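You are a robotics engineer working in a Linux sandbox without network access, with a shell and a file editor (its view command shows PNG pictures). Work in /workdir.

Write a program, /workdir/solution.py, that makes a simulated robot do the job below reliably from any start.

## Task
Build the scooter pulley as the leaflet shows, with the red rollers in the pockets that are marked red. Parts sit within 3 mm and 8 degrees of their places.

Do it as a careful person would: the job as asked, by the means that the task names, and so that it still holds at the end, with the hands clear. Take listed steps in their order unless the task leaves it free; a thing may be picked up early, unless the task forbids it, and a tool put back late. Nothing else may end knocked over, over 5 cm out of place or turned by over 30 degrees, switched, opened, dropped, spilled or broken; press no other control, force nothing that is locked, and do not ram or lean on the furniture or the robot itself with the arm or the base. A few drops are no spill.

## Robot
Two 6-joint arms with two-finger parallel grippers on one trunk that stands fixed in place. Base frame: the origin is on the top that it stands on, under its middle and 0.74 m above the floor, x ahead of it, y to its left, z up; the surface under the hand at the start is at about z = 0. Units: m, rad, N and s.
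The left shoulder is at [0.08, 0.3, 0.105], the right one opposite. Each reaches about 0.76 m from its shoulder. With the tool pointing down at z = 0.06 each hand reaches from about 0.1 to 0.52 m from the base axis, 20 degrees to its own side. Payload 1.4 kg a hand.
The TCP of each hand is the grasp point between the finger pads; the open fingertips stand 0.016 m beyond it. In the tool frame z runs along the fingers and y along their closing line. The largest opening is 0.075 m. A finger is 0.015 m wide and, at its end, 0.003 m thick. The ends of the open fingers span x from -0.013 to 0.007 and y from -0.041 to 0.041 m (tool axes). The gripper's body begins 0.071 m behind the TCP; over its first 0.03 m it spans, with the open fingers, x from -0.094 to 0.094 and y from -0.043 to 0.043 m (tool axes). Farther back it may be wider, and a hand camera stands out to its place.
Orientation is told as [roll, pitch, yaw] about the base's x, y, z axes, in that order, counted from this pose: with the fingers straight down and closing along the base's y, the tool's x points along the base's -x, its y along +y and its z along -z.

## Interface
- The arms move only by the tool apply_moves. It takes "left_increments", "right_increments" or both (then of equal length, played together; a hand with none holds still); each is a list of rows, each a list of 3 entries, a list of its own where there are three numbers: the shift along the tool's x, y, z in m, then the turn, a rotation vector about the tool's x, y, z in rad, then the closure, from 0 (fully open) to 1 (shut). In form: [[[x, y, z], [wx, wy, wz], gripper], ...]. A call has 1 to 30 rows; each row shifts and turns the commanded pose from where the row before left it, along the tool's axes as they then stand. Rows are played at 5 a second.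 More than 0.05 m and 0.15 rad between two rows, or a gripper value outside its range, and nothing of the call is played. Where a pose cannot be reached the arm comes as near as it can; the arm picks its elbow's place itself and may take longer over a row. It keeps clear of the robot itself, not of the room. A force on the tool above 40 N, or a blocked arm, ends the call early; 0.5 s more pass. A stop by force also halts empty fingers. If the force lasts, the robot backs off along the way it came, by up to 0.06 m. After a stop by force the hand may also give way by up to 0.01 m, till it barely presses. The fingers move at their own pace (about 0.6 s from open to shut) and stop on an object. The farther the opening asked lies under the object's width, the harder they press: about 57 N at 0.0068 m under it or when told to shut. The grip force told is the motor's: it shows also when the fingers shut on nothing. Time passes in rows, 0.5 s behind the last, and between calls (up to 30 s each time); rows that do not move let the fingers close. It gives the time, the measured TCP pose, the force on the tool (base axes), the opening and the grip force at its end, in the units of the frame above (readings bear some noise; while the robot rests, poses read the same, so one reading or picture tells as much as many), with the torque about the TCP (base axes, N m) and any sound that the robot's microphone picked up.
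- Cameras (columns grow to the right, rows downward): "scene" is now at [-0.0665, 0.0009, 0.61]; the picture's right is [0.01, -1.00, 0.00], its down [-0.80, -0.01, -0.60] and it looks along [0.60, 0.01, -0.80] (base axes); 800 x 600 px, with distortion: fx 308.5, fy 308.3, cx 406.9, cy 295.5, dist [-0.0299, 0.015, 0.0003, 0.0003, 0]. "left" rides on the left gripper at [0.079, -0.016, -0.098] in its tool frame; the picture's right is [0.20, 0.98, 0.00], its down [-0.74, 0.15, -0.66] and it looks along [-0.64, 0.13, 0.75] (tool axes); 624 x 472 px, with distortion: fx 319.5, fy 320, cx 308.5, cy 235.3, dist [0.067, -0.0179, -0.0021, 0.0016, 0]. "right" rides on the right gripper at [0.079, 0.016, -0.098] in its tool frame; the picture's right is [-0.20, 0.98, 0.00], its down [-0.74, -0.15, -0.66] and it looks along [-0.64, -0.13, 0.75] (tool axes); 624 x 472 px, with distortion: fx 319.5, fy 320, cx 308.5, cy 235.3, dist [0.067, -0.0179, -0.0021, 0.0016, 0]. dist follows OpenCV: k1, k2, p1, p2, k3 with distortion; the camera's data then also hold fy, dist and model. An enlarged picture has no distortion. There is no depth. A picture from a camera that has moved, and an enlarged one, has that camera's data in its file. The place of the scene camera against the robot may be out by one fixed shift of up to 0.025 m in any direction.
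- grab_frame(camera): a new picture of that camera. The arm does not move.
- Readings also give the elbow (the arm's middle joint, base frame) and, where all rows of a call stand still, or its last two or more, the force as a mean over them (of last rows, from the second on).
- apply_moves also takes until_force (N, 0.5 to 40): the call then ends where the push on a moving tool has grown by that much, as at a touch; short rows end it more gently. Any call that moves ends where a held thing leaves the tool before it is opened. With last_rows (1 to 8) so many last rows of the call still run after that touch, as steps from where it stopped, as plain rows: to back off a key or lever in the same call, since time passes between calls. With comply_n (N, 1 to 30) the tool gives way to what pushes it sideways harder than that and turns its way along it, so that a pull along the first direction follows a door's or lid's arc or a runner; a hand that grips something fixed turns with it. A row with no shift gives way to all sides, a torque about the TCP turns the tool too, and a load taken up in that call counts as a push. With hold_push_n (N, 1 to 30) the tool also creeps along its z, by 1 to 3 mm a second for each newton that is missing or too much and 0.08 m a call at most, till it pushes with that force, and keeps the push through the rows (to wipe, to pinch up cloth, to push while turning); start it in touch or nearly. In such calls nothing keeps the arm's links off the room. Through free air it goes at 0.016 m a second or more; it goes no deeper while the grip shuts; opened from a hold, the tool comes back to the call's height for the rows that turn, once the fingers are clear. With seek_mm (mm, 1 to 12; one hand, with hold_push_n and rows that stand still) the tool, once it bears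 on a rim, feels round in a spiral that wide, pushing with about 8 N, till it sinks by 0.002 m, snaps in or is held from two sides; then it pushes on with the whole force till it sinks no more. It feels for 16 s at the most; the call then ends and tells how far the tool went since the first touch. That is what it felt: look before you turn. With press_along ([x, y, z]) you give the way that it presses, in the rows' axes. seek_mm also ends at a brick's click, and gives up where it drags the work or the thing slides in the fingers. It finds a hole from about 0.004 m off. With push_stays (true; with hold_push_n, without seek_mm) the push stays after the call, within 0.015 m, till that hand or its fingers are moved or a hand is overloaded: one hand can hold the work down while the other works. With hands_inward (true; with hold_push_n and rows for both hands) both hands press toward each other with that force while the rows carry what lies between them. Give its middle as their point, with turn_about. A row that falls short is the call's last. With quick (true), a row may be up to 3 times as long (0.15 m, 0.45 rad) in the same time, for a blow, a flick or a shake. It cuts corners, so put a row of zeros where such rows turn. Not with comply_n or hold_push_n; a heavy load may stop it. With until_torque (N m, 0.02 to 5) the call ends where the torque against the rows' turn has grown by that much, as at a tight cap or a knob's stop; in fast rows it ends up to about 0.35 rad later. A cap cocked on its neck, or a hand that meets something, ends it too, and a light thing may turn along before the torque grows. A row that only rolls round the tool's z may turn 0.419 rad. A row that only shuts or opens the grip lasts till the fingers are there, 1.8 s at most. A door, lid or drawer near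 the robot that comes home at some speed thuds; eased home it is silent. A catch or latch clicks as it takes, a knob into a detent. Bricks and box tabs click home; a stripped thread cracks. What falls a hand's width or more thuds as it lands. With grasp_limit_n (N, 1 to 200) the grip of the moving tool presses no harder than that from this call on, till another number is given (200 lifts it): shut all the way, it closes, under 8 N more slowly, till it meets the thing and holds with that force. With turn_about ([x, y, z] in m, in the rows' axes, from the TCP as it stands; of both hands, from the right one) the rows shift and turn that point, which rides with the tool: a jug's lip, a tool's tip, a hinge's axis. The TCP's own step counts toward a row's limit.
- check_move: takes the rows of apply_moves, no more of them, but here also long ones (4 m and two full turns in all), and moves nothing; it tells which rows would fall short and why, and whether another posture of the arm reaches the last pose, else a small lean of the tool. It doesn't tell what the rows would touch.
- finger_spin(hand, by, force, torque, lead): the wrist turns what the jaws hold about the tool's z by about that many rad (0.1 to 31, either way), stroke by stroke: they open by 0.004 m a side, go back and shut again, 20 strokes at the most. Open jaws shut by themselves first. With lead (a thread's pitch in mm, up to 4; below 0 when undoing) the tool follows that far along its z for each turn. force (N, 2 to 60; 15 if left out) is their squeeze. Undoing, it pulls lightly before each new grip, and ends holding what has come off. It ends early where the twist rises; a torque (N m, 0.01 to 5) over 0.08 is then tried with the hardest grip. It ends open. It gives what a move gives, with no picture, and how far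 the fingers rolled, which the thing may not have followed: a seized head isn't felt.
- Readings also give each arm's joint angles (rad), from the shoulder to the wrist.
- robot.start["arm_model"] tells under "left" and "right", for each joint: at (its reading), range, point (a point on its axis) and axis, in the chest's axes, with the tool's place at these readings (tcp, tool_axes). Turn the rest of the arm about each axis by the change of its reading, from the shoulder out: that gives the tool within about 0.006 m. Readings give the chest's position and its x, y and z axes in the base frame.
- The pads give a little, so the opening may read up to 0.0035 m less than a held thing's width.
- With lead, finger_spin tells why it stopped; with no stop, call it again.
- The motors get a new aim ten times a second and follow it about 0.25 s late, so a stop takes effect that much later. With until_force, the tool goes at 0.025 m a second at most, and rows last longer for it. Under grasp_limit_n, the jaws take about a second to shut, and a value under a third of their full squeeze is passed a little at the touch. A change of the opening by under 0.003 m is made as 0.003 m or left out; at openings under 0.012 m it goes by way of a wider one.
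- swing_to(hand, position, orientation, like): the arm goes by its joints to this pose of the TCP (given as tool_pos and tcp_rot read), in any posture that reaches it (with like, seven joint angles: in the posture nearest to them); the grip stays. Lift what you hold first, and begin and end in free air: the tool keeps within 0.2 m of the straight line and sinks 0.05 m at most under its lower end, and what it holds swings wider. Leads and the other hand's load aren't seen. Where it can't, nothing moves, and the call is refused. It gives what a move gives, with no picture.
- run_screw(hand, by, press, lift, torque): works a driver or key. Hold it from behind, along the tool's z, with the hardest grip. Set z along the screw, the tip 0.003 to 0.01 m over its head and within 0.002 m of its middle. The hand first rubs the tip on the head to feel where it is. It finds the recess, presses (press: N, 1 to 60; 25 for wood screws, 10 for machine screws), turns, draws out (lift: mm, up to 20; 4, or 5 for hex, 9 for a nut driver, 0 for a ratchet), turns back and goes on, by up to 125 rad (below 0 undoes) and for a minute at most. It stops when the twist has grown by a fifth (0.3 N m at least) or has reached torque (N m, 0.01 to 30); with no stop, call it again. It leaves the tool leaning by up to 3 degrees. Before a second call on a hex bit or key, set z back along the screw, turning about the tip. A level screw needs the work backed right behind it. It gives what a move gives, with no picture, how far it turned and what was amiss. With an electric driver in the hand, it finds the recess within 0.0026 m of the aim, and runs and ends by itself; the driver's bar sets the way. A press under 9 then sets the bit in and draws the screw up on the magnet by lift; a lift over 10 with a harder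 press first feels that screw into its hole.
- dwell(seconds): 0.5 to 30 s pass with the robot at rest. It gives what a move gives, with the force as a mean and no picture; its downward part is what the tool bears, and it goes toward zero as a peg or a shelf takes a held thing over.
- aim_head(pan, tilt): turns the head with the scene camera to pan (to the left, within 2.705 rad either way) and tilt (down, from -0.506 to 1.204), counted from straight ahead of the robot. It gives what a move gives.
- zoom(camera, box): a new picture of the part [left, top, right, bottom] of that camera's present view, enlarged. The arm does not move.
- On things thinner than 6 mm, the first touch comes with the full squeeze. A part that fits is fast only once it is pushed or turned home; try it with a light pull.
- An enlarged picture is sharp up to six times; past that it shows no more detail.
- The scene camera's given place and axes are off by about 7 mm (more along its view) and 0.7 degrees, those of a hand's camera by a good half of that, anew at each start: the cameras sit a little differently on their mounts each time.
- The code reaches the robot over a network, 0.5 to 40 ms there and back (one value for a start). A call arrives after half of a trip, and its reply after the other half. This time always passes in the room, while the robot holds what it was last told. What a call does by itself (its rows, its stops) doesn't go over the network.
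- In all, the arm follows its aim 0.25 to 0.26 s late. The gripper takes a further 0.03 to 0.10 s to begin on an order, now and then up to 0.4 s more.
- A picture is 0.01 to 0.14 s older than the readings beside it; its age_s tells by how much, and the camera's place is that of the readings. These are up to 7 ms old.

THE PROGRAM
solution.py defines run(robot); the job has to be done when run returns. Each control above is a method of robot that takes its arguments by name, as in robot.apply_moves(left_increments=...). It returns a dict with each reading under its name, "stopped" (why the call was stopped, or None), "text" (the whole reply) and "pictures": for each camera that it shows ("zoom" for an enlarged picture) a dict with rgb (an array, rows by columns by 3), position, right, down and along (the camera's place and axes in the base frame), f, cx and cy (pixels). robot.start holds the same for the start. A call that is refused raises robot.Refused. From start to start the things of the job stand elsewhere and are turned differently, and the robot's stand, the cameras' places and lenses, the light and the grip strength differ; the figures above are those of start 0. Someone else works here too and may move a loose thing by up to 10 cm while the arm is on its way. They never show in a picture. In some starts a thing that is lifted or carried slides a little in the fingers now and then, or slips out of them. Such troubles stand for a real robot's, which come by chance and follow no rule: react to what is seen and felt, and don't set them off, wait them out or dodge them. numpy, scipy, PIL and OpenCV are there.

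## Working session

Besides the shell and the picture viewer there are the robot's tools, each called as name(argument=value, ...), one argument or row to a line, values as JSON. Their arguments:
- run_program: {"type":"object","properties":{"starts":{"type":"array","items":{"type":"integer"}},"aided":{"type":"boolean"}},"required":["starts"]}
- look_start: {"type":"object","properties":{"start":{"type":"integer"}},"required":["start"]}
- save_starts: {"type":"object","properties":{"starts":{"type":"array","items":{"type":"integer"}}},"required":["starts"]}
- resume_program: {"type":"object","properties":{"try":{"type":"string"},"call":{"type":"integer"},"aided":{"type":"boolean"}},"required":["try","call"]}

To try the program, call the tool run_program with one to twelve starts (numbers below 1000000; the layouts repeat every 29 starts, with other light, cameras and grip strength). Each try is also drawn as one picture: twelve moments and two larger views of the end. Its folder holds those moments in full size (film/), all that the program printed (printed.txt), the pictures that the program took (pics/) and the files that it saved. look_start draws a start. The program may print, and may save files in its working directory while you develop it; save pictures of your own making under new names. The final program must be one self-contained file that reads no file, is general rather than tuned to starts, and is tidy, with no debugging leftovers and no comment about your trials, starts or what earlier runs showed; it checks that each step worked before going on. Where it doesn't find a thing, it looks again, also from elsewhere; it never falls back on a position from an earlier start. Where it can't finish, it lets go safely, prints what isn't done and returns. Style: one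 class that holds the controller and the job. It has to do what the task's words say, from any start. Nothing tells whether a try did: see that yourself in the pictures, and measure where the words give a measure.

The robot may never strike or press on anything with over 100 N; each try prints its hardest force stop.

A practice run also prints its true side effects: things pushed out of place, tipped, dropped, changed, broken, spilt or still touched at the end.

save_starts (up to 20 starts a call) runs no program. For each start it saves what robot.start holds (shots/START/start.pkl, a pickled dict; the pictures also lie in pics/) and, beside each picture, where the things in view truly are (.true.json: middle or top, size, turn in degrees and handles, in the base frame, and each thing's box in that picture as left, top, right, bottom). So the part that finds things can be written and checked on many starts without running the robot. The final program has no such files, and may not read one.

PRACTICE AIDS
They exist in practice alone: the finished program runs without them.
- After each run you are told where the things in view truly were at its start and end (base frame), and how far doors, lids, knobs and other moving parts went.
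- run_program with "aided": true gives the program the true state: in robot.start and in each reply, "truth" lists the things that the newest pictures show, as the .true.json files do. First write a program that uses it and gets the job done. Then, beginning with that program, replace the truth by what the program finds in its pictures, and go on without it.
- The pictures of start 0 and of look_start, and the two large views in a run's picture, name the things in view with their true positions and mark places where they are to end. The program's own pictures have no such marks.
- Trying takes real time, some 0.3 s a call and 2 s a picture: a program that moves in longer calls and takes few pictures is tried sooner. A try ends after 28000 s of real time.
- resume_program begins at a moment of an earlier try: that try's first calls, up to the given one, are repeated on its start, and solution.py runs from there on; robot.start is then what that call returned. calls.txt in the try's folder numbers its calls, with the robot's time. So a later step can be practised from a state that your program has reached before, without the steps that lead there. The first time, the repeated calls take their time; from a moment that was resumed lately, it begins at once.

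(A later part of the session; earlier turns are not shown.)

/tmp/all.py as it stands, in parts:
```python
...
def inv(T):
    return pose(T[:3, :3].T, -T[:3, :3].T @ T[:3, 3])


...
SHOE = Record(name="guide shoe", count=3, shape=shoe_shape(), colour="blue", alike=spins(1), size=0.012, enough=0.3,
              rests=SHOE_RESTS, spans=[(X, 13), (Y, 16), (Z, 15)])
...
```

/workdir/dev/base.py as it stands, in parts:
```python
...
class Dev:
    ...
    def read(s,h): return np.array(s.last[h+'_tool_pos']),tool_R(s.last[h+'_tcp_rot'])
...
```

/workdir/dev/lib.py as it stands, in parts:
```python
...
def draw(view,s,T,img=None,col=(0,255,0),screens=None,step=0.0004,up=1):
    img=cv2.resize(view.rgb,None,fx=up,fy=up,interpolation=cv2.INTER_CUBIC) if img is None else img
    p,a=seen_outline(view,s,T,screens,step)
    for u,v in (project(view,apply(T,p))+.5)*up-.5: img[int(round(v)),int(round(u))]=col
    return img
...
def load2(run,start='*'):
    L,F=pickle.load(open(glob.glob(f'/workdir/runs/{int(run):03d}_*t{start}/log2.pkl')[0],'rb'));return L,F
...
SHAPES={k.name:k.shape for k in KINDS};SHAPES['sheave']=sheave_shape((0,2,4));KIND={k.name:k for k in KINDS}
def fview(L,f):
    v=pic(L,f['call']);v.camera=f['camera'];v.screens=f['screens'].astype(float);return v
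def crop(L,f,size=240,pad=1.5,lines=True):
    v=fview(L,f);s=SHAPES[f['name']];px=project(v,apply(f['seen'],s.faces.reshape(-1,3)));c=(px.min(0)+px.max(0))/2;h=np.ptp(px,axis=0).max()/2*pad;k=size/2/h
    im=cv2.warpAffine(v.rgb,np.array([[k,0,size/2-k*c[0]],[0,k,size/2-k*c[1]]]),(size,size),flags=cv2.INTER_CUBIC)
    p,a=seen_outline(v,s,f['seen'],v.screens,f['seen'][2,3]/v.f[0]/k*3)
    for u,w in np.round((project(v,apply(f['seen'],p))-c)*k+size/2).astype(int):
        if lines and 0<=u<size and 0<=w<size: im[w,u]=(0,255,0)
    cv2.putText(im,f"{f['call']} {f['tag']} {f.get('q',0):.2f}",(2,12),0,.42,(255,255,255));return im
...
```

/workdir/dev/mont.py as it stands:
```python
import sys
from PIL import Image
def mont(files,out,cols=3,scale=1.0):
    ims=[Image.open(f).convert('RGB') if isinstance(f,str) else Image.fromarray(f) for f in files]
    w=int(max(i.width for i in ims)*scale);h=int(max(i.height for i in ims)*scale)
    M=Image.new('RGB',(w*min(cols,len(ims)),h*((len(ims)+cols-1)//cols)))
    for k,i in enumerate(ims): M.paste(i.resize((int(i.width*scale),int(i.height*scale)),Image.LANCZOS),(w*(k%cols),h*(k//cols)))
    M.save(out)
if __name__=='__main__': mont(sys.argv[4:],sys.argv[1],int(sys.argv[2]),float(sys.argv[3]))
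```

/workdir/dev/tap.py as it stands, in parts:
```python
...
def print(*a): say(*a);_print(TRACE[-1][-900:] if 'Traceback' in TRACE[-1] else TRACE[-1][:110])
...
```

run_program(
  starts=[3,4,5,6,9,16],
  aided=true,
)

```text
start 3: the program ran to its end; ended at 590 s after 363 calls; force stops 0; side effects: none; picture: runs/018_start3/film.png
truly, at the start (base frame, m): red roller middle [0.27, 0.136, 0.024], turned -47.0 degrees; yellow roller middle [0.453, 0.306, 0.024], turned -47.0 degrees; red roller middle [0.23, 0.099, 0.024], turned -47.0 degrees; yellow roller middle [0.494, 0.344, 0.024], turned -47.0 degrees; red roller middle [0.189, 0.061, 0.024], turned -47.0 degrees; yellow roller middle [0.534, 0.381, 0.024], turned -47.0 degrees; pulley boss middle [0.368, 0.04, 0.029], turned -26.0 degrees; ramp plate middle [0.616, 0.293, 0.03], turned -137.0 degrees; guide shoe middle [0.337, -0.05, 0.023], turned -169.0 degrees; guide shoe middle [0.451, 0.007, 0.023], turned 166.0 degrees; guide shoe middle [0.249, -0.088, 0.023], turned 155.0 degrees; pulley sheave middle [0.406, 0.173, 0.037], turned -137.0 degrees; pulley board middle [0.42, 0.159, 0.015], turned -137.0 degrees; leaflet middle [0.559, -0.064, 0.133], turned -138.0 degrees
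truly, at the end (base frame, m): yellow roller middle [0.383, 0.181, 0.034], turned 163.0 degrees; yellow roller middle [0.425, 0.19, 0.034], turned 41.0 degrees; yellow roller middle [0.412, 0.148, 0.034], turned 98.0 degrees; pulley boss middle [0.406, 0.173, 0.029], turned -33.0 degrees; ramp plate middle [0.407, 0.173, 0.051], turned -139.0 degrees; guide shoe middle [0.394, 0.135, 0.049], turned -109.0 degrees; guide shoe middle [0.446, 0.181, 0.049], turned 11.0 degrees; guide shoe middle [0.38, 0.203, 0.049], turned 131.0 degrees
[361] The pulley is built.

start 4: the program ran to its end; ended at 492 s after 280 calls; force stops 0; side effects: none; picture: runs/018_start4/film.png
truly, at the start (base frame, m): red roller middle [0.252, 0.12, 0.024], turned -1.0 degrees; yellow roller middle [0.257, 0.37, 0.024], turned -1.0 degrees; red roller middle [0.251, 0.065, 0.024], turned -1.0 degrees; yellow roller middle [0.259, 0.425, 0.024], turned -1.0 degrees; red roller middle [0.25, 0.01, 0.024], turned -1.0 degrees; yellow roller middle [0.26, 0.48, 0.024], turned -1.0 degrees; pulley boss middle [0.41, 0.401, 0.029], turned -145.0 degrees; ramp plate middle [0.38, 0.478, 0.03], turned -91.0 degrees; guide shoe middle [0.418, 0.093, 0.023], turned -96.0 degrees; guide shoe middle [0.471, 0.204, 0.023], turned -92.0 degrees; guide shoe middle [0.404, 0.015, 0.023], turned 122.0 degrees; pulley sheave middle [0.32, 0.244, 0.037], turned -91.0 degrees; pulley board middle [0.34, 0.243, 0.015], turned -91.0 degrees
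truly, at the end (base frame, m): yellow roller middle [0.297, 0.231, 0.034], turned 28.0 degrees; yellow roller middle [0.32, 0.27, 0.034], turned -92.0 degrees; pulley boss middle [0.32, 0.244, 0.029], turned -157.0 degrees; ramp plate middle [0.32, 0.244, 0.051], turned -92.0 degrees; guide shoe middle [0.279, 0.245, 0.049], turned 178.0 degrees; guide shoe middle [0.339, 0.208, 0.049], turned -62.0 degrees; guide shoe middle [0.341, 0.278, 0.049], turned 58.0 degrees
[38] Setback: the boss is no longer where it was seen
[276] The pulley is built.

start 5: the program ran to its end; ended at 3189 s after 2256 calls; force stops 0; side effects: none; picture: runs/018_start5/film.png
truly, at the start (base frame, m): red roller middle [0.278, 0.125, 0.024], turned -46.0 degrees; yellow roller middle [0.456, 0.3, 0.024], turned -46.0 degrees; red roller middle [0.238, 0.087, 0.024], turned -46.0 degrees; yellow roller middle [0.496, 0.339, 0.024], turned -46.0 degrees; red roller middle [0.199, 0.048, 0.024], turned -46.0 degrees; yellow roller middle [0.535, 0.377, 0.024], turned -46.0 degrees; pulley boss middle [0.485, 0.22, 0.029], turned 75.0 degrees; ramp plate middle [0.619, 0.291, 0.03], turned -136.0 degrees; guide shoe middle [0.617, 0.181, 0.023], turned -7.0 degrees; guide shoe middle [0.446, -0.002, 0.023], turned -179.0 degrees; guide shoe middle [0.212, -0.027, 0.023], turned 91.0 degrees; pulley sheave middle [0.413, 0.166, 0.037], turned -136.0 degrees; pulley board middle [0.427, 0.152, 0.015], turned -136.0 degrees; leaflet middle [0.628, -0.019, 0.133], turned -136.0 degrees
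truly, at the end (base frame, m): yellow roller middle [0.395, 0.181, 0.034], turned 141.0 degrees; yellow roller middle [0.412, 0.14, 0.034], turned 83.0 degrees; yellow roller middle [0.438, 0.176, 0.034], turned 23.0 degrees; pulley boss middle [0.415, 0.166, 0.029], turned 67.0 degrees; ramp plate middle [0.415, 0.166, 0.051], turned -37.0 degrees; guide shoe middle [0.486, 0.211, 0.023], turned -20.0 degrees; guide shoe middle [0.399, 0.202, 0.049], turned 113.0 degrees; guide shoe middle [0.39, 0.134, 0.049], turned -127.0 degrees
[541] Setback: the guide shoe does not go into its seat
[782] Setback: the guide shoe does not go into its seat
[1098] Setback: the guide shoe does not go into its seat
[1446] Setback: the guide shoe does not go into its seat
[1636] Setback: the guide shoe does not go into its seat
[1954] Setback: the guide shoe does not go into its seat
[2246] Setback: the guide shoe does not go into its seat
[2246] Stopped: the guide shoe does not go into its seat
[2246] Not done: guide shoe

start 6: the program ran to its end; ended at 653 s after 359 calls; force stops 0; side effects: none; picture: runs/018_start6/film.png
truly, at the start (base frame, m): red roller middle [0.207, 0.149, 0.024], turned 2.0 degrees; yellow roller middle [0.197, 0.399, 0.024], turned 2.0 degrees; red roller middle [0.209, 0.094, 0.024], turned 2.0 degrees; yellow roller middle [0.195, 0.454, 0.024], turned 2.0 degrees; red roller middle [0.211, 0.039, 0.024], turned 2.0 degrees; yellow roller middle [0.193, 0.509, 0.024], turned 2.0 degrees; pulley boss middle [0.42, 0.165, 0.029], turned -43.0 degrees; ramp plate middle [0.313, 0.514, 0.03], turned -88.0 degrees; guide shoe middle [0.332, 0.188, 0.023], turned -24.0 degrees; guide shoe middle [0.347, 0.398, 0.023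], turned -155.0 degrees; guide shoe middle [0.405, 0.053, 0.023], turned -43.0 degrees; pulley sheave middle [0.267, 0.277, 0.037], turned -88.0 degrees; pulley board middle [0.287, 0.278, 0.015], turned -88.0 degrees; leaflet middle [0.542, 0.288, 0.133], turned -88.0 degrees
truly, at the end (base frame, m): yellow roller middle [0.268, 0.302, 0.034], turned 91.0 degrees; yellow roller middle [0.245, 0.263, 0.034], turned 31.0 degrees; yellow roller middle [0.29, 0.264, 0.034], turned -32.0 degrees; ramp plate middle [0.268, 0.277, 0.051], turned -90.0 degrees; guide shoe middle [0.288, 0.241, 0.049], turned -59.0 degrees; guide shoe middle [0.289, 0.196, 0.022], turned -77.0 degrees; guide shoe middle [0.287, 0.311, 0.049], turned 60.0 degrees; pulley sheave middle [0.268, 0.276, 0.037], turned -89.0 degrees; pulley board middle [0.287, 0.278, 0.015], turned -88.0 degrees
[252] Setback: a move ended early: stopped in row 19 (left hand): the held thing left the tool; the commanded 
[311] Setback: the guide shoe is no longer where it was seen
[322] Setback: the guide shoe is no longer where it was seen
[333] Setback: the guide shoe is no longer where it was seen
[344] Setback: the guide shoe is no longer where it was seen
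[355] Setback: the guide shoe is no longer where it was seen
[355] Stopped: the guide shoe is no longer where it was seen
[355] Not done: guide shoe

start 9: the program ran to its end; ended at 488 s after 302 calls; force stops 0; side effects: none; picture: runs/018_start9/film.png
truly, at the start (base frame, m): red roller middle [0.209, 0.144, 0.024], turned 1.0 degrees; yellow roller middle [0.206, 0.394, 0.024], turned 1.0 degrees; red roller middle [0.21, 0.089, 0.024], turned 1.0 degrees; yellow roller middle [0.205, 0.449, 0.024], turned 1.0 degrees; red roller middle [0.21, 0.034, 0.024], turned 1.0 degrees; yellow roller middle [0.204, 0.504, 0.024], turned 1.0 degrees; pulley boss middle [0.401, 0.251, 0.029], turned -136.0 degrees; ramp plate middle [0.325, 0.506, 0.03], turned -89.0 degrees; guide shoe middle [0.353, 0.323, 0.023], turned -107.0 degrees; guide shoe middle [0.364, 0.198, 0.023], turned 90.0 degrees; guide shoe middle [0.246, 0.011, 0.023], turned -35.0 degrees; pulley sheave middle [0.272, 0.27, 0.037], turned -89.0 degrees; pulley board middle [0.292, 0.27, 0.015], turned -89.0 degrees
truly, at the end (base frame, m): yellow roller middle [0.273, 0.297, 0.034], turned 88.0 degrees; yellow roller middle [0.295, 0.257, 0.034], turned -31.0 degrees; pulley boss middle [0.273, 0.271, 0.029], turned -142.0 degrees; ramp plate middle [0.273, 0.272, 0.051], turned -91.0 degrees; guide shoe middle [0.232, 0.272, 0.049], turned 179.0 degrees; guide shoe middle [0.294, 0.306, 0.049], turned 59.0 degrees; guide shoe middle [0.292, 0.237, 0.049], turned -61.0 degrees; pulley sheave middle [0.273, 0.271, 0.037], turned -91.0 degrees
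[299] The pulley is built.

start 16: the program ran to its end; ended at 525 s after 316 calls; force stops 0; side effects: none; picture: runs/018_start16/film.png
truly, at the start (base frame, m): red roller middle [0.441, -0.322, 0.024], turned 48.0 degrees; yellow roller middle [0.254, -0.156, 0.024], turned 48.0 degrees; red roller middle [0.482, -0.358, 0.024], turned 48.0 degrees; yellow roller middle [0.213, -0.119, 0.024], turned 48.0 degrees; red roller middle [0.523, -0.395, 0.024], turned 48.0 degrees; yellow roller middle [0.172, -0.082, 0.024], turned 48.0 degrees; pulley boss middle [0.585, -0.247, 0.029], turned 105.0 degrees; ramp plate middle [0.252, 0.008, 0.03], turned -42.0 degrees; guide shoe middle [0.402, -0.097, 0.023], turned 54.0 degrees; guide shoe middle [0.509, -0.096, 0.023], turned -111.0 degrees; guide shoe middle [0.629, -0.367, 0.023], turned 150.0 degrees; pulley sheave middle [0.391, -0.19, 0.037], turned -42.0 degrees; pulley board middle [0.404, -0.175, 0.015], turned -42.0 degrees; leaflet middle [0.561, 0.03, 0.133], turned -43.0 degrees
truly, at the end (base frame, m): pulley boss middle [0.391, -0.19, 0.029], turned 126.0 degrees; ramp plate middle [0.391, -0.191, 0.051], turned -42.0 degrees; guide shoe middle [0.431, -0.199, 0.049], turned -12.0 degrees; guide shoe middle [0.364, -0.22, 0.049], turned -133.0 degrees; guide shoe middle [0.379, -0.151, 0.049], turned 107.0 degrees
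[314] The pulley is built.
```

```bash
cd /workdir; cat > dev/tr.sh <<'E'
#!/bin/sh
# tr.sh run start from to
awk -v a=$3 -v b=$4 '{n=substr($1,2)+0} n>=a&&n<=b' /workdir/runs/0$1_start$2/trace.txt | sed 's/ held.*plate/ plate/' | cut -c1-170
E
grep "picked\|seat " runs/018_start5/trace.txt | grep -v Setb | tail -9 | cut -c1-170; sh dev/tr.sh 18 5 290 345; du -sh runs/018*
```

```text
[152] == picked yellow roller left  cost 0.92 gap 12.9 at [-4.1,-0.0,15.6] t 251.5
[166]   seat True [-1.2,0.1,19.4,0.4,-0.0,-0.7] 0.63 [0.69 0.68 0.67 0.64] 
[176] == picked ramp plate left  cost 1.22 gap 24.8 at [-9.7,-0.0,24.3] t 303.2
[195]   seat True [0.1,0.1,28.1,-0.1,-0.3,0.2] 0.68 [0.72 0.59 0.59] 
[202] == picked guide shoe left  cost 0.47 gap 15.0 at [-5.2,-0.0,15.6] t 356.4
[217]   seat True [3.1,0.2,34.2,-0.7,0.4,0.7] 0.67 [0.49 0.49 0.49 0.47] plate [0.4,-0.5,27.6,-0.2,0.0,0.6] notch [-0.7,0.3]
[224] == picked guide shoe left  cost 1.12 gap 15.0 at [-5.1,0.0,16.4] t 392.0
[241]   seat True [2.3,-0.2,33.7,-0.2,-1.4,0.2] 0.66 [0.74 0.78 0.71 0.7 ] plate [-0.8,-0.3,27.7,-0.1,-0.1,-0.6] notch [-0.8,-0.7]
[248] == picked guide shoe left  cost 2.13 gap 15.0 at [-6.0,0.0,15.3] t 426.7
[290]   miss [4.9,0.7,40.9,0.4,-0.1,0.7] q 0.68 0.73 plate [0.2,-0.5,27.9,0.2,-0.1,0.8] notch [0.3,0.9]
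[293]   miss [6.0,0.2,37.0,-0.5,-0.2,-0.1] q 0.69 0.62 plate [0.1,-0.6,28.3,1.8,-1.3,0.4] notch [0.4,0.7]
[295]   miss [4.8,0.6,42.2,-0.1,-0.3,-0.2] q 0.69 0.71 plate [0.1,-0.5,27.9,0.2,-0.1,0.7] notch [0.4,0.8]
[298]   miss [3.5,0.5,37.2,0.1,-2.0,-0.3] q 0.71 0.59 plate [0.0,-0.5,28.3,1.9,-1.0,1.4] notch [0.3,1.3]
[300]   miss [6.2,0.3,41.0,0.2,2.5,-0.0] q 0.69 0.71 plate [0.1,-0.3,27.9,0.4,-0.0,0.5] notch [0.2,0.6]
[303]   miss [3.2,0.5,37.4,-0.4,-2.3,-0.6] q 0.71 0.57 plate [-0.1,-0.4,28.2,1.9,-0.7,-0.4] notch [0.3,-0.2]
[305]   miss [6.3,0.7,40.7,-0.0,2.5,-0.1] q 0.67 0.71 plate [-0.0,-0.2,27.9,0.3,-0.0,-0.1] notch [0.2,-0.0]
[308]   miss [6.3,0.6,36.7,0.1,0.2,-0.2] q 0.71 0.64 plate [-0.2,-0.4,28.3,2.3,-1.0,-0.9] notch [0.4,-0.5]
[310]   miss [5.3,0.7,40.9,-0.1,-0.1,-0.1] q 0.71 0.73 plate [-0.2,-0.3,28.0,0.1,-0.1,-0.7] notch [0.3,-0.5]
[310]   lower False [5.3,0.7,40.9,-0.1,-0.1,-0.1] [0.3, -0.6, -1.6]
[313]   miss [0.5,0.7,53.5,-0.3,-0.3,-0.2] q 0.69 0.75 plate [-0.3,-0.3,27.8,0.1,0.0,-1.0] notch [0.4,-0.8]
[317]   miss [5.6,0.1,36.9,0.4,0.2,1.7] q 0.67 0.62 plate [-0.2,-0.9,28.5,2.3,-1.6,0.9] notch [0.8,0.9]
[319]   miss [1.5,0.4,41.4,0.3,-0.0,0.8] q 0.67 0.77 plate [-0.0,-0.7,27.9,0.3,-0.2,0.4] notch [0.6,0.6]
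[322]   miss [3.5,-0.1,37.6,0.1,-2.9,0.3] q 0.66 0.58 plate [0.0,-0.8,28.4,2.1,-1.5,0.6] notch [0.6,0.8]
[324]   miss [3.0,0.6,42.7,0.3,2.6,0.1] q 0.7 0.73 plate [0.0,-0.8,27.8,0.3,-0.0,0.7] notch [0.6,0.9]
[327]   miss [3.7,0.0,37.4,-0.2,1.2,-0.1] q 0.68 0.6 plate [-0.1,-0.9,28.3,2.0,-1.0,0.9] notch [0.8,1.0]
[329]   miss [4.0,0.7,41.7,0.8,-1.2,0.9] q 0.69 0.7 plate [0.1,-0.6,27.9,0.2,-0.2,-0.1] notch [0.5,0.3]
[332]   miss [5.4,0.0,37.2,0.6,0.2,0.5] q 0.66 0.58 plate [0.1,-0.7,28.5,2.2,-1.5,0.8] notch [0.5,1.0]
[334]   miss [1.0,0.6,41.4,0.0,-0.0,0.3] q 0.69 0.73 plate [0.1,-0.6,27.8,0.3,-0.2,-0.2] notch [0.5,0.3]
[337]   miss [4.9,-0.0,37.3,0.3,0.3,0.6] q 0.66 0.58 plate [0.1,-0.7,28.5,2.3,-1.6,0.8] notch [0.5,1.1]
[339]   miss [1.9,0.6,40.8,0.5,-0.2,0.5] q 0.69 0.73 plate [0.2,-0.7,27.9,0.3,-0.1,0.3] notch [0.5,0.7]
[339]   lower False [1.9,0.6,40.8,0.5,-0.2,0.5] [0.4, -0.3, -0.9]
[342]   miss [0.3,-0.8,53.7,0.3,-0.3,-0.2] q 0.69 0.75 plate [0.1,-0.7,27.9,0.1,-0.0,0.5] notch [0.6,0.8]
54M	runs/018_start16
59M	runs/018_start3
41M	runs/018_start4
499M	runs/018_start5
69M	runs/018_start6
51M	runs/018_start9
```

```bash
cd /workdir && ls -l --time-style=full-iso runs/01[78]*/trace.txt | cut -c25-; python - <<'E'
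exec(open('/workdir/dev/lib.py').read())
ims=[]
L,F=load2(18,5)
L=L[:400];F=[f for f in F if f['call']<400];pickle.dump((L,F),open('runs/018_start5/log2.pkl','wb'))
for n in (313,317,319,322,293,298,305,308):
    f=[f for f in F if f['call']==n and f['tag']=='load'][-1]
    ims.append(crop(L,f,350,2.0,False));print(n,L[n-1]['r'].get('left_contact_force'))
mont(ims,'/tmp/m.png',4)
E
rm -rf runs/018_start5/pics
```

```text
  12318 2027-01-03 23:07:26.647155994 +0000 runs/017_start0/trace.txt
   8538 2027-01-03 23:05:13.724416287 +0000 runs/017_start2/trace.txt
   4391 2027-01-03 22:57:01.098667429 +0000 runs/017_start3/trace.txt
   8935 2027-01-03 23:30:32.802182567 +0000 runs/018_start16/trace.txt
  10556 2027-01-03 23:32:03.014535355 +0000 runs/018_start3/trace.txt
   6350 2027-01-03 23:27:57.341251719 +0000 runs/018_start4/trace.txt
 122527 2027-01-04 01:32:17.966089311 +0000 runs/018_start5/trace.txt
   5761 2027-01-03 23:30:09.555852828 +0000 runs/018_start6/trace.txt
   6907 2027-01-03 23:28:34.794304166 +0000 runs/018_start9/trace.txt
313 [-0.3, 0.0, 0.6]
317 [-2.1, 1.4, 4.4]
319 [-0.6, -0.5, 0.7]
322 [-0.7, -0.4, 5.5]
293 [-1.0, -1.4, 2.2]
298 [-2.3, 0.3, 2.3]
305 [-0.7, 0.7, -0.5]
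308 [-0.6, 0.2, 2.8]
```

View /tmp/m.png

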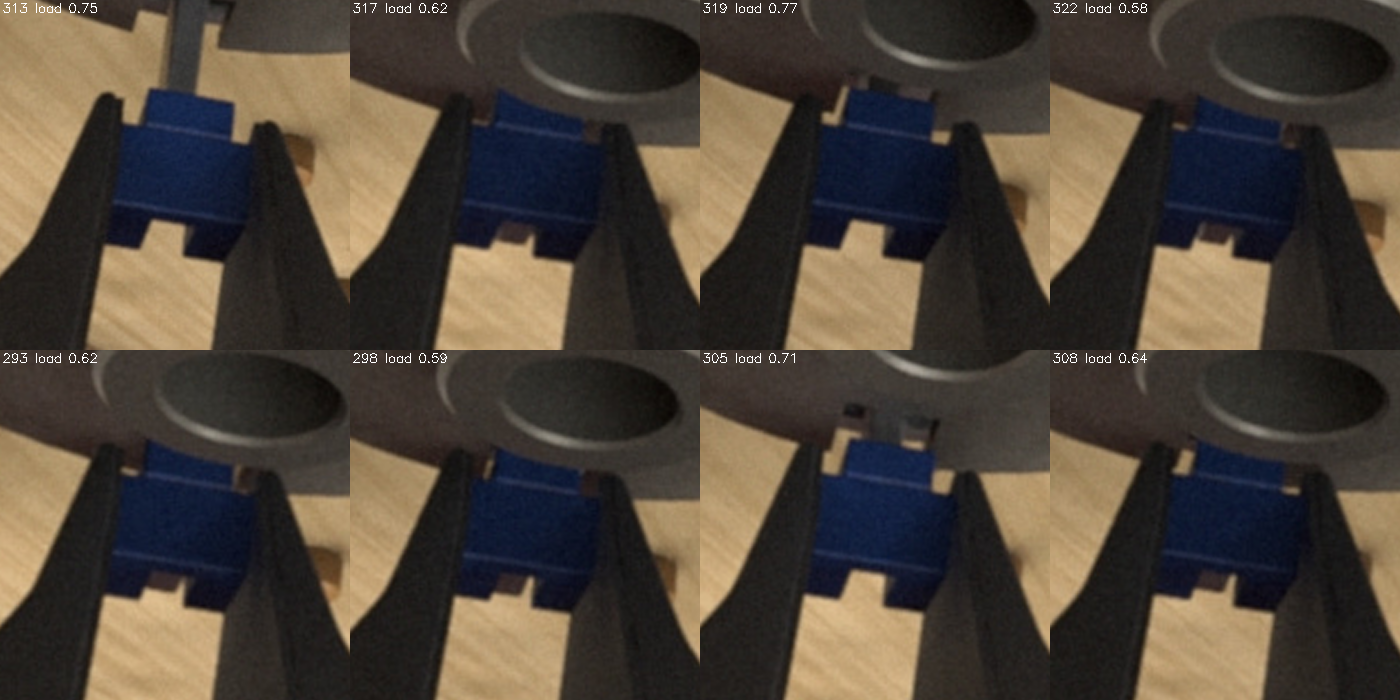

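```bash
cd /workdir && python - <<'E'
exec(open('/workdir/dev/lib.py').read())
ims=[]
L,F=load2(18,5)
for n in (305,308,317,298):
    f=[f for f in F if f['call']==n and f['tag']=='see'][-1];v=fview(L,f)
    ims.append(draw(v,SHAPES['sheave'],f['seen'],screens=v.screens,step=.0008));T=f['camera']@f['seen'];print(n,T[:3,3],np.degrees(T[:2,2]),(inv(f['seen'])[:3,3]),L[n]['kw'])
mont(ims,'/tmp/m.png',2)
for n in range(250,345):
    t=L[n]['r'].get('truth') or []
    o=[(x['name'][:9],x['yaw'],x['tilt']) for x in t if 'sheave' in x['name'] or 'plate' in x['name']]
    if L[n]['name']=='zoom' and n>285: print(n,o,end=';')
E
```

```text
305 [0.4318 0.163  0.016 ] [-0.3337  0.0642] [-0.0128  0.0775  0.1013] {'camera': 'left', 'box': [150, 0, 544, 297]}
308 [0.4309 0.1628 0.015 ] [-0.146   0.1133] [-0.013   0.0803  0.0919] {'camera': 'left', 'box': [142, 0, 546, 305]}
317 [0.4302 0.1614 0.015 ] [0.1547 0.2191] [-0.0179  0.08    0.0914] {'camera': 'left', 'box': [152, 0, 556, 305]}
298 [0.4309 0.1625 0.0151] [-0.1743  0.0705] [-0.0128  0.0802  0.0919] {'camera': 'left', 'box': [138, 0, 546, 308]}
288 [('ramp plat', -18.0, 3), ('pulley sh', -138.0, 0)];290 [('ramp plat', -18.0, 0), ('pulley sh', -139.0, 0)];293 [('ramp plat', -18.0, 2), ('pulley sh', -139.0, 0)];295 [('ramp plat', -18.0, 0), ('pulley sh', -138.0, 0)];298 [('ramp plat', -18.0, 2), ('pulley sh', -138.0, 0)];300 [('ramp plat', -18.0, 0), ('pulley sh', -138.0, 0)];303 [('ramp plat', -18.0, 2), ('pulley sh', -138.0, 0)];305 [('ramp plat', -18.0, 0), ('pulley sh', -137.0, 0)];308 [('ramp plat', -18.0, 2), ('pulley sh', -137.0, 0)];310 [('ramp plat', -18.0, 0), ('pulley sh', -137.0, 0)];313 [('ramp plat', -18.0, 0), ('pulley sh', -137.0, 0)];317 [('ramp plat', -18.0, 3), ('pulley sh', -138.0, 0)];319 [('ramp plat', -18.0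, 0), ('pulley sh', -139.0, 0)];322 [('ramp plat', -18.0, 3), ('pulley sh', -139.0, 0)];324 [('ramp plat', -18.0, 0), ('pulley sh', -139.0, 0)];327 [('ramp plat', -19.0, 2), ('pulley sh', -139.0, 0)];329 [('ramp plat', -19.0, 0), ('pulley sh', -139.0, 0)];332 [('ramp plat', -19.0, 3), ('pulley sh', -139.0, 0)];334 [('ramp plat', -19.0, 0), ('pulley sh', -139.0, 0)];337 [('ramp plat', -19.0, 3), ('pulley sh', -139.0, 0)];339 [('ramp plat', -19.0, 0), ('pulley sh', -139.0, 0)];342 [('ramp plat', -19.0, 0), ('pulley sh', -139.0, 0)];
```

View /tmp/m.png

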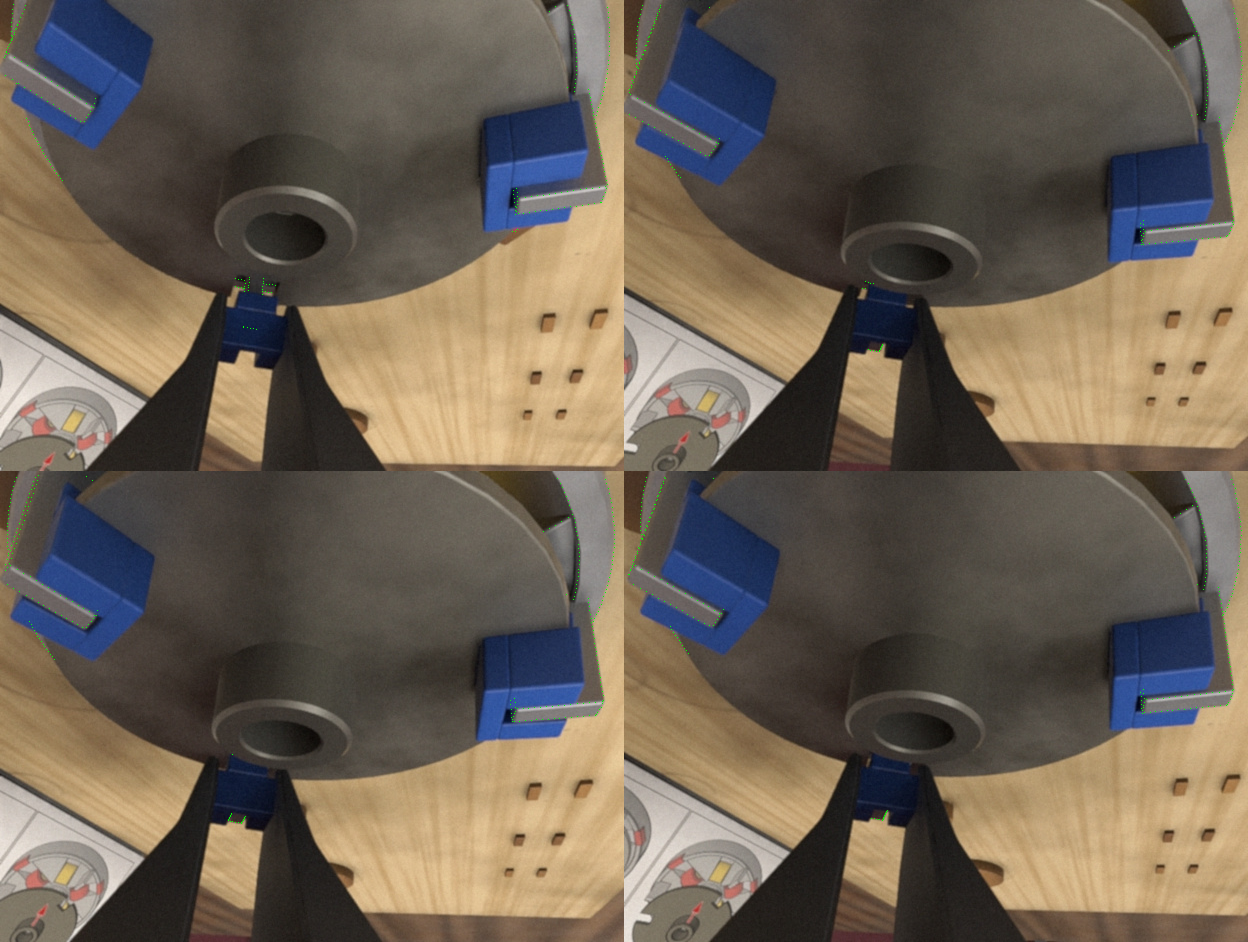

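```bash
cd /workdir
cat > dev/stat.py <<'E'
import sys,glob,re
for f in sorted(glob.glob(f'/workdir/runs/{int(sys.argv[1]):03d}_*/trace.txt')):
    out=[]
    for l in open(f):
        if '== picked' in l:
            w=l.split();out.append(' '+w[3][:2]+('R' if 'right' in w else '')+('*' if 'RELAY' in l else '')+(l.split('cost ')[1][:3] if w[3]=='guide' else '')+':')
        elif ' miss ' in l:
            z=float(l.split('[')[2].split(',')[2]);out.append('v' if 'gu' in [o for o in out if ':' in o][-1] and z<49.5 else '.')
        elif 'lower False' in l: out.append('F')
        elif 'seat False' in l: out.append('!')
        elif 'Setback' in l: out.append('S')
        elif 'noskim' in l: out.append('x')
        if 'SLID' in l and 's' not in out[-3:]: out.append('s')
    print(f.split('/')[-2],''.join(out)[:330])
E
python dev/stat.py 18; sh dev/tr.sh 18 6 240 325 | grep -v miss; python - <<'E'
exec(open('/workdir/dev/lib.py').read())
ims=[]
L,F=load2(18,6)
for n in (311,322):
    fs=[f for f in F if f['call']==n];f=max(fs,key=lambda f:f['q']);v=fview(L,f)
    ims.append(draw(v,SHOE.shape,f['seen']));print(f['q'],(f['camera']@f['seen']))
print([t for t in L[311]['r']['truth'] if 'shoe' in t['name']])
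mont(ims,'/tmp/m.png',2)
E
```

```text
018_start16  boR:..... reR:.. reR:... reR:... yeR:x... yeR:.. yeR:.. raR:.. guR0.8:...v guR3.9:..vvv guR0.8:...vvvvvvvvvvF..vvv
018_start3  bo:... re:... re:... re:.. ye:.. ye:.. ye:.... ra:... gu0.5:...vv gu0.8:..v gu*4.6: gu0.6:...vvvvvvvvvvF.vvvvvvvvvvF.vvvvv
018_start4 S bo:.. re:... re:.. re:.. ye:... ye:.. ye:.. ra:.. gu0.5:...vs gu0.2:..v gu0.6:...v
018_start5  bo:.. re:xxx... re:.. re:... ye:x.. ye:.. ye:... ra:x... gu0.4:..v gu1.1:..vv gu2.1:..vvvvvvvvvvF..vvvvvvvvvvF.vvvvvsvvvsvvF.svvvsvvvsvvvsvF.svvvsvvvsvvvsvF.svvvsvvvsvvvsvF.s.vvsvvvsvvvsvvF.svvvsvvvsvvvsvF.svvvsvvvsvvvsvF.svvvsvvvsvvvsvFS.s...svvvsvvvsvvvsvF.s.vvsvvvsvvvsvvF.svvvsvvvsvvvsvF.svvvsvvvsvvvsvF.s.vvsvvvsvvvsvvF.svvv
018_start6  bo:.. re:.. re:.. re:.. ye:.. ye:.. ye:... ra:... gu0.0:..v gu0.3:..v gu0.4:S gu*11.:SSSSS
018_start9  bo:.. re:.. re:... re:.. ye:... ye:... ye:.. ra:.... gu0.1:..v gu0.4:...vsvv gu0.7:..vvv
[240]   lower True [5.8,0.1,31.3,-0.1,-2.3,-0.2] [0.1, 0.4, 3.7]
[245]   seat True [2.6,-0.3,34.2,1.1,-0.5,-0.4] 0.76 [0.62 0.64 0.61 0.59] plate [0.5,0.3,27.7,0.3,-0.2,-1.1] notch [0.5,-0.4]
[251] == picked guide shoe left  cost 0.46 gap 15.1 at [-5.6,0.0,15.8] t 398.8
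[252] ROBOT apply_moves ['stopped in row 19 (left hand): the held thing left the tool; the commanded pose is now the measured one']
[252] Setback: a move ended early: stopped in row 19 (left hand): the held thing left the tool; the commanded pose is now the measured one
[263] survey gui0.40
[270] == picked guide shoe left RELAY cost 11.36 gap 14.3 at [-5.3,-0.0,11.7] t 431.1
[311] Setback: the guide shoe is no longer where it was seen
[317] survey gui0.48
[322] Setback: the guide shoe is no longer where it was seen
0.1515371337099651 [[-0.0024 -0.7948  0.6069  0.2735]
 [-0.0093 -0.6069 -0.7947  0.206 ]
 [ 1.     -0.0076 -0.006   0.0214]
 [ 0.      0.      0.      1.    ]]
0.13914881738186133 [[-0.0032 -0.7934  0.6087  0.2732]
 [-0.0091 -0.6087 -0.7934  0.2064]
 [ 1.     -0.0081 -0.0053  0.021 ]
 [ 0.      0.      0.      1.    ]]
[{'name': 'guide shoe', 'centre': [0.288, 0.241, 0.049], 'size': [0.013, 0.016, 0.015], 'yaw': -59.0, 'tilt': 0, 'foot_top_z': [0.041, 0.056]}, {'name': 'guide shoe', 'centre': [0.289, 0.196, 0.022], 'size': [0.013, 0.016, 0.015], 'yaw': -77.0, 'tilt': 90, 'foot_top_z': [0.015, 0.028]}, {'name': 'guide shoe', 'centre': [0.287, 0.311, 0.049], 'size': [0.013, 0.016, 0.015], 'yaw': 60.0, 'tilt': 0, 'foot_top_z': [0.041, 0.056]}]
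```

View /tmp/m.png

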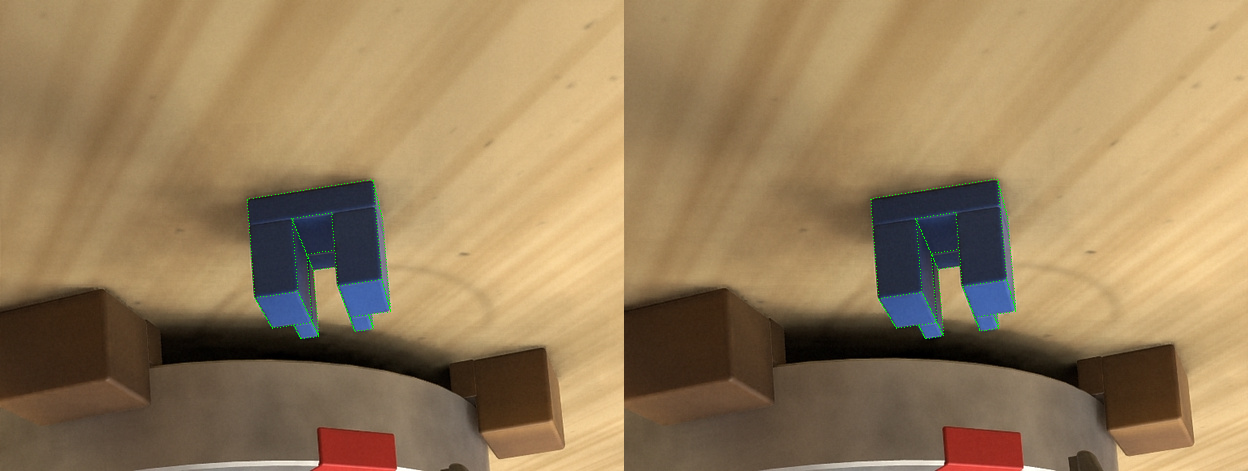

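```bash
cd /workdir && for s in 3 16; do n=$(grep "picked" runs/018_start$s/trace.txt | tail -1 | cut -d']' -f1 | tr -d '['); sh dev/tr.sh 18 $s $n $((n+42)) | sed 's/ q [0-9. ]*plate/ pl/' | tr -s ' '; done; python - <<'E'
exec(open('/workdir/dev/lib.py').read())
ims=[]
for s in (3,16):
    L,F=load2(18,s)
    n0=int([l for l in open(f'runs/018_start{s}/trace.txt') if 'picked' in l][-1].split(']')[0][1:])
    fs=[f for f in F if f['call']>n0 and f['tag']=='load'][2:8]
    ims+=[crop(L,f,260,1.7,False) for f in fs]
mont(ims,'/tmp/m.png',6)
E
```

```text
[270] == picked guide shoe left cost 0.64 gap 15.2 at [-3.8,-0.0,13.1] t 475.8
[274] miss [1.2,2.4,65.9,0.7,-0.0,0.6] pl [0.0,-0.7,27.6,-0.2,-0.0,0.1] notch [0.6,0.5]
[278] miss [0.1,0.8,50.9,-0.2,0.4,-0.2] pl [0.0,-0.8,27.6,-0.5,0.0,0.2] notch [0.7,0.5]
[280] miss [0.3,0.3,52.6,0.1,0.1,0.2] pl [0.0,-0.7,27.6,-0.5,-0.0,0.0] notch [0.6,0.4]
[284] miss [3.9,-0.2,36.8,-0.4,-0.3,0.5] pl [0.3,-0.8,28.1,1.6,-1.2,0.7] notch [0.5,1.1]
[286] miss [4.1,-0.4,45.0,0.0,0.2,0.3] pl [0.5,-0.5,27.9,-0.3,-0.0,0.7] notch [0.2,1.1]
[289] miss [3.8,0.1,36.8,0.1,0.2,0.2] pl [0.5,-0.6,28.1,1.9,-1.3,0.5] notch [0.3,1.1]
[291] miss [4.1,-0.4,45.1,0.2,0.2,0.1] pl [0.6,-0.4,27.8,-0.3,-0.1,0.9] notch [0.1,1.3]
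[294] miss [3.9,0.4,36.7,-0.3,-0.1,0.3] pl [0.6,-0.5,28.1,1.7,-1.2,0.4] notch [0.1,1.1]
[296] miss [4.1,-0.3,44.6,-0.2,-0.3,-0.0] pl [0.6,-0.5,27.8,-0.4,-0.0,0.9] notch [0.1,1.4]
[299] miss [3.9,0.0,36.8,-0.4,-0.1,0.1] pl [0.6,-0.6,28.1,1.8,-1.2,1.2] notch [0.2,1.7]
[301] miss [4.0,-0.5,44.7,0.4,-0.3,-0.2] pl [0.6,-0.5,27.8,-0.4,-0.0,0.9] notch [0.2,1.4]
[304] miss [4.0,0.4,36.6,-0.0,0.2,0.2] pl [0.5,-0.6,28.1,1.7,-1.2,0.5] notch [0.2,1.1]
[306] miss [4.1,-0.4,44.9,-0.1,0.1,0.1] pl [0.5,-0.5,27.8,-0.4,-0.1,0.7] notch [0.2,1.2]
[306] lower False [4.1,-0.4,44.9,-0.1,0.1,0.1] [-0.9, 0.9, -0.1]
[309] miss [0.0,0.4,52.7,0.0,0.0,-0.1] pl [0.6,-0.5,27.8,-0.2,-0.1,0.6] notch [0.2,1.2]
[257] == picked guide shoe right cost 0.85 gap 15.2 at [-4.7,-0.0,16.4] t 451.0
[261] miss [-0.5,-1.0,66.1,-0.3,-1.0,-0.2] pl [-1.5,0.3,27.9,0.3,0.2,-1.8] notch [0.5,-2.7]
[263] miss [-1.4,0.9,51.3,0.1,0.7,0.6] pl [-1.5,0.4,27.9,0.1,0.1,-1.8] notch [0.4,-2.7]
[265] miss [-0.1,-0.1,50.3,-0.3,0.5,0.0] pl [-1.5,0.3,27.9,0.2,-0.0,-1.7] notch [0.5,-2.7]
[269] miss [4.2,-0.4,36.5,0.8,0.1,0.9] pl [-1.2,0.4,28.3,1.7,-1.0,-1.1] notch [0.2,-2.0]
[271] miss [4.5,-0.2,44.9,-0.1,0.4,-0.2] pl [-1.1,0.5,28.0,0.2,0.0,-0.5] notch [0.1,-1.6]
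[274] miss [4.3,-0.5,36.3,0.2,0.0,0.2] pl [-1.1,0.4,28.3,2.2,-0.9,-0.6] notch [0.2,-1.6]
[276] miss [4.3,0.2,43.0,0.4,0.0,-0.3] pl [-1.0,0.5,28.1,0.2,-0.1,-0.2] notch [0.0,-1.3]
[279] miss [4.3,-0.5,36.3,0.1,-0.2,0.1] pl [-1.0,0.4,28.3,2.2,-0.9,-0.1] notch [0.1,-1.2]
[281] miss [4.3,-0.1,42.3,-0.2,0.2,0.1] pl [-1.0,0.6,28.1,0.3,-0.0,-0.4] notch [-0.0,-1.4]
[284] miss [4.2,-0.2,36.3,0.2,-0.0,0.0] pl [-1.0,0.4,28.3,2.4,-0.9,-0.4] notch [0.1,-1.4]
[286] miss [4.4,0.1,41.9,0.1,0.4,-0.1] pl [-1.0,0.5,28.1,0.2,-0.2,-0.1] notch [0.1,-1.3]
[289] miss [4.2,-0.4,36.5,0.1,-0.2,0.2] pl [-1.0,0.4,28.3,2.1,-0.8,-0.2] notch [0.1,-1.2]
[291] miss [4.5,0.1,43.6,-0.4,0.3,-0.2] pl [-0.9,0.5,28.0,0.3,0.1,-0.3] notch [0.1,-1.3]
[291] lower False [4.5,0.1,43.6,-0.4,0.3,-0.2] [-1.5, 0.2, -0.9]
[293] miss [-0.6,1.4,54.2,0.4,-0.3,0.4] pl [-1.1,0.5,27.9,0.1,-0.0,-0.2] notch [0.1,-1.4]
[295] miss [0.4,-0.1,51.5,-0.1,-0.1,0.1] pl [-1.1,0.5,27.9,0.2,0.0,-0.2] notch [0.1,-1.3]
[299] miss [4.3,-0.5,36.5,0.4,-0.0,0.2] pl [-0.9,0.4,28.2,1.8,-0.7,-0.2] notch [0.1,-1.1]
```

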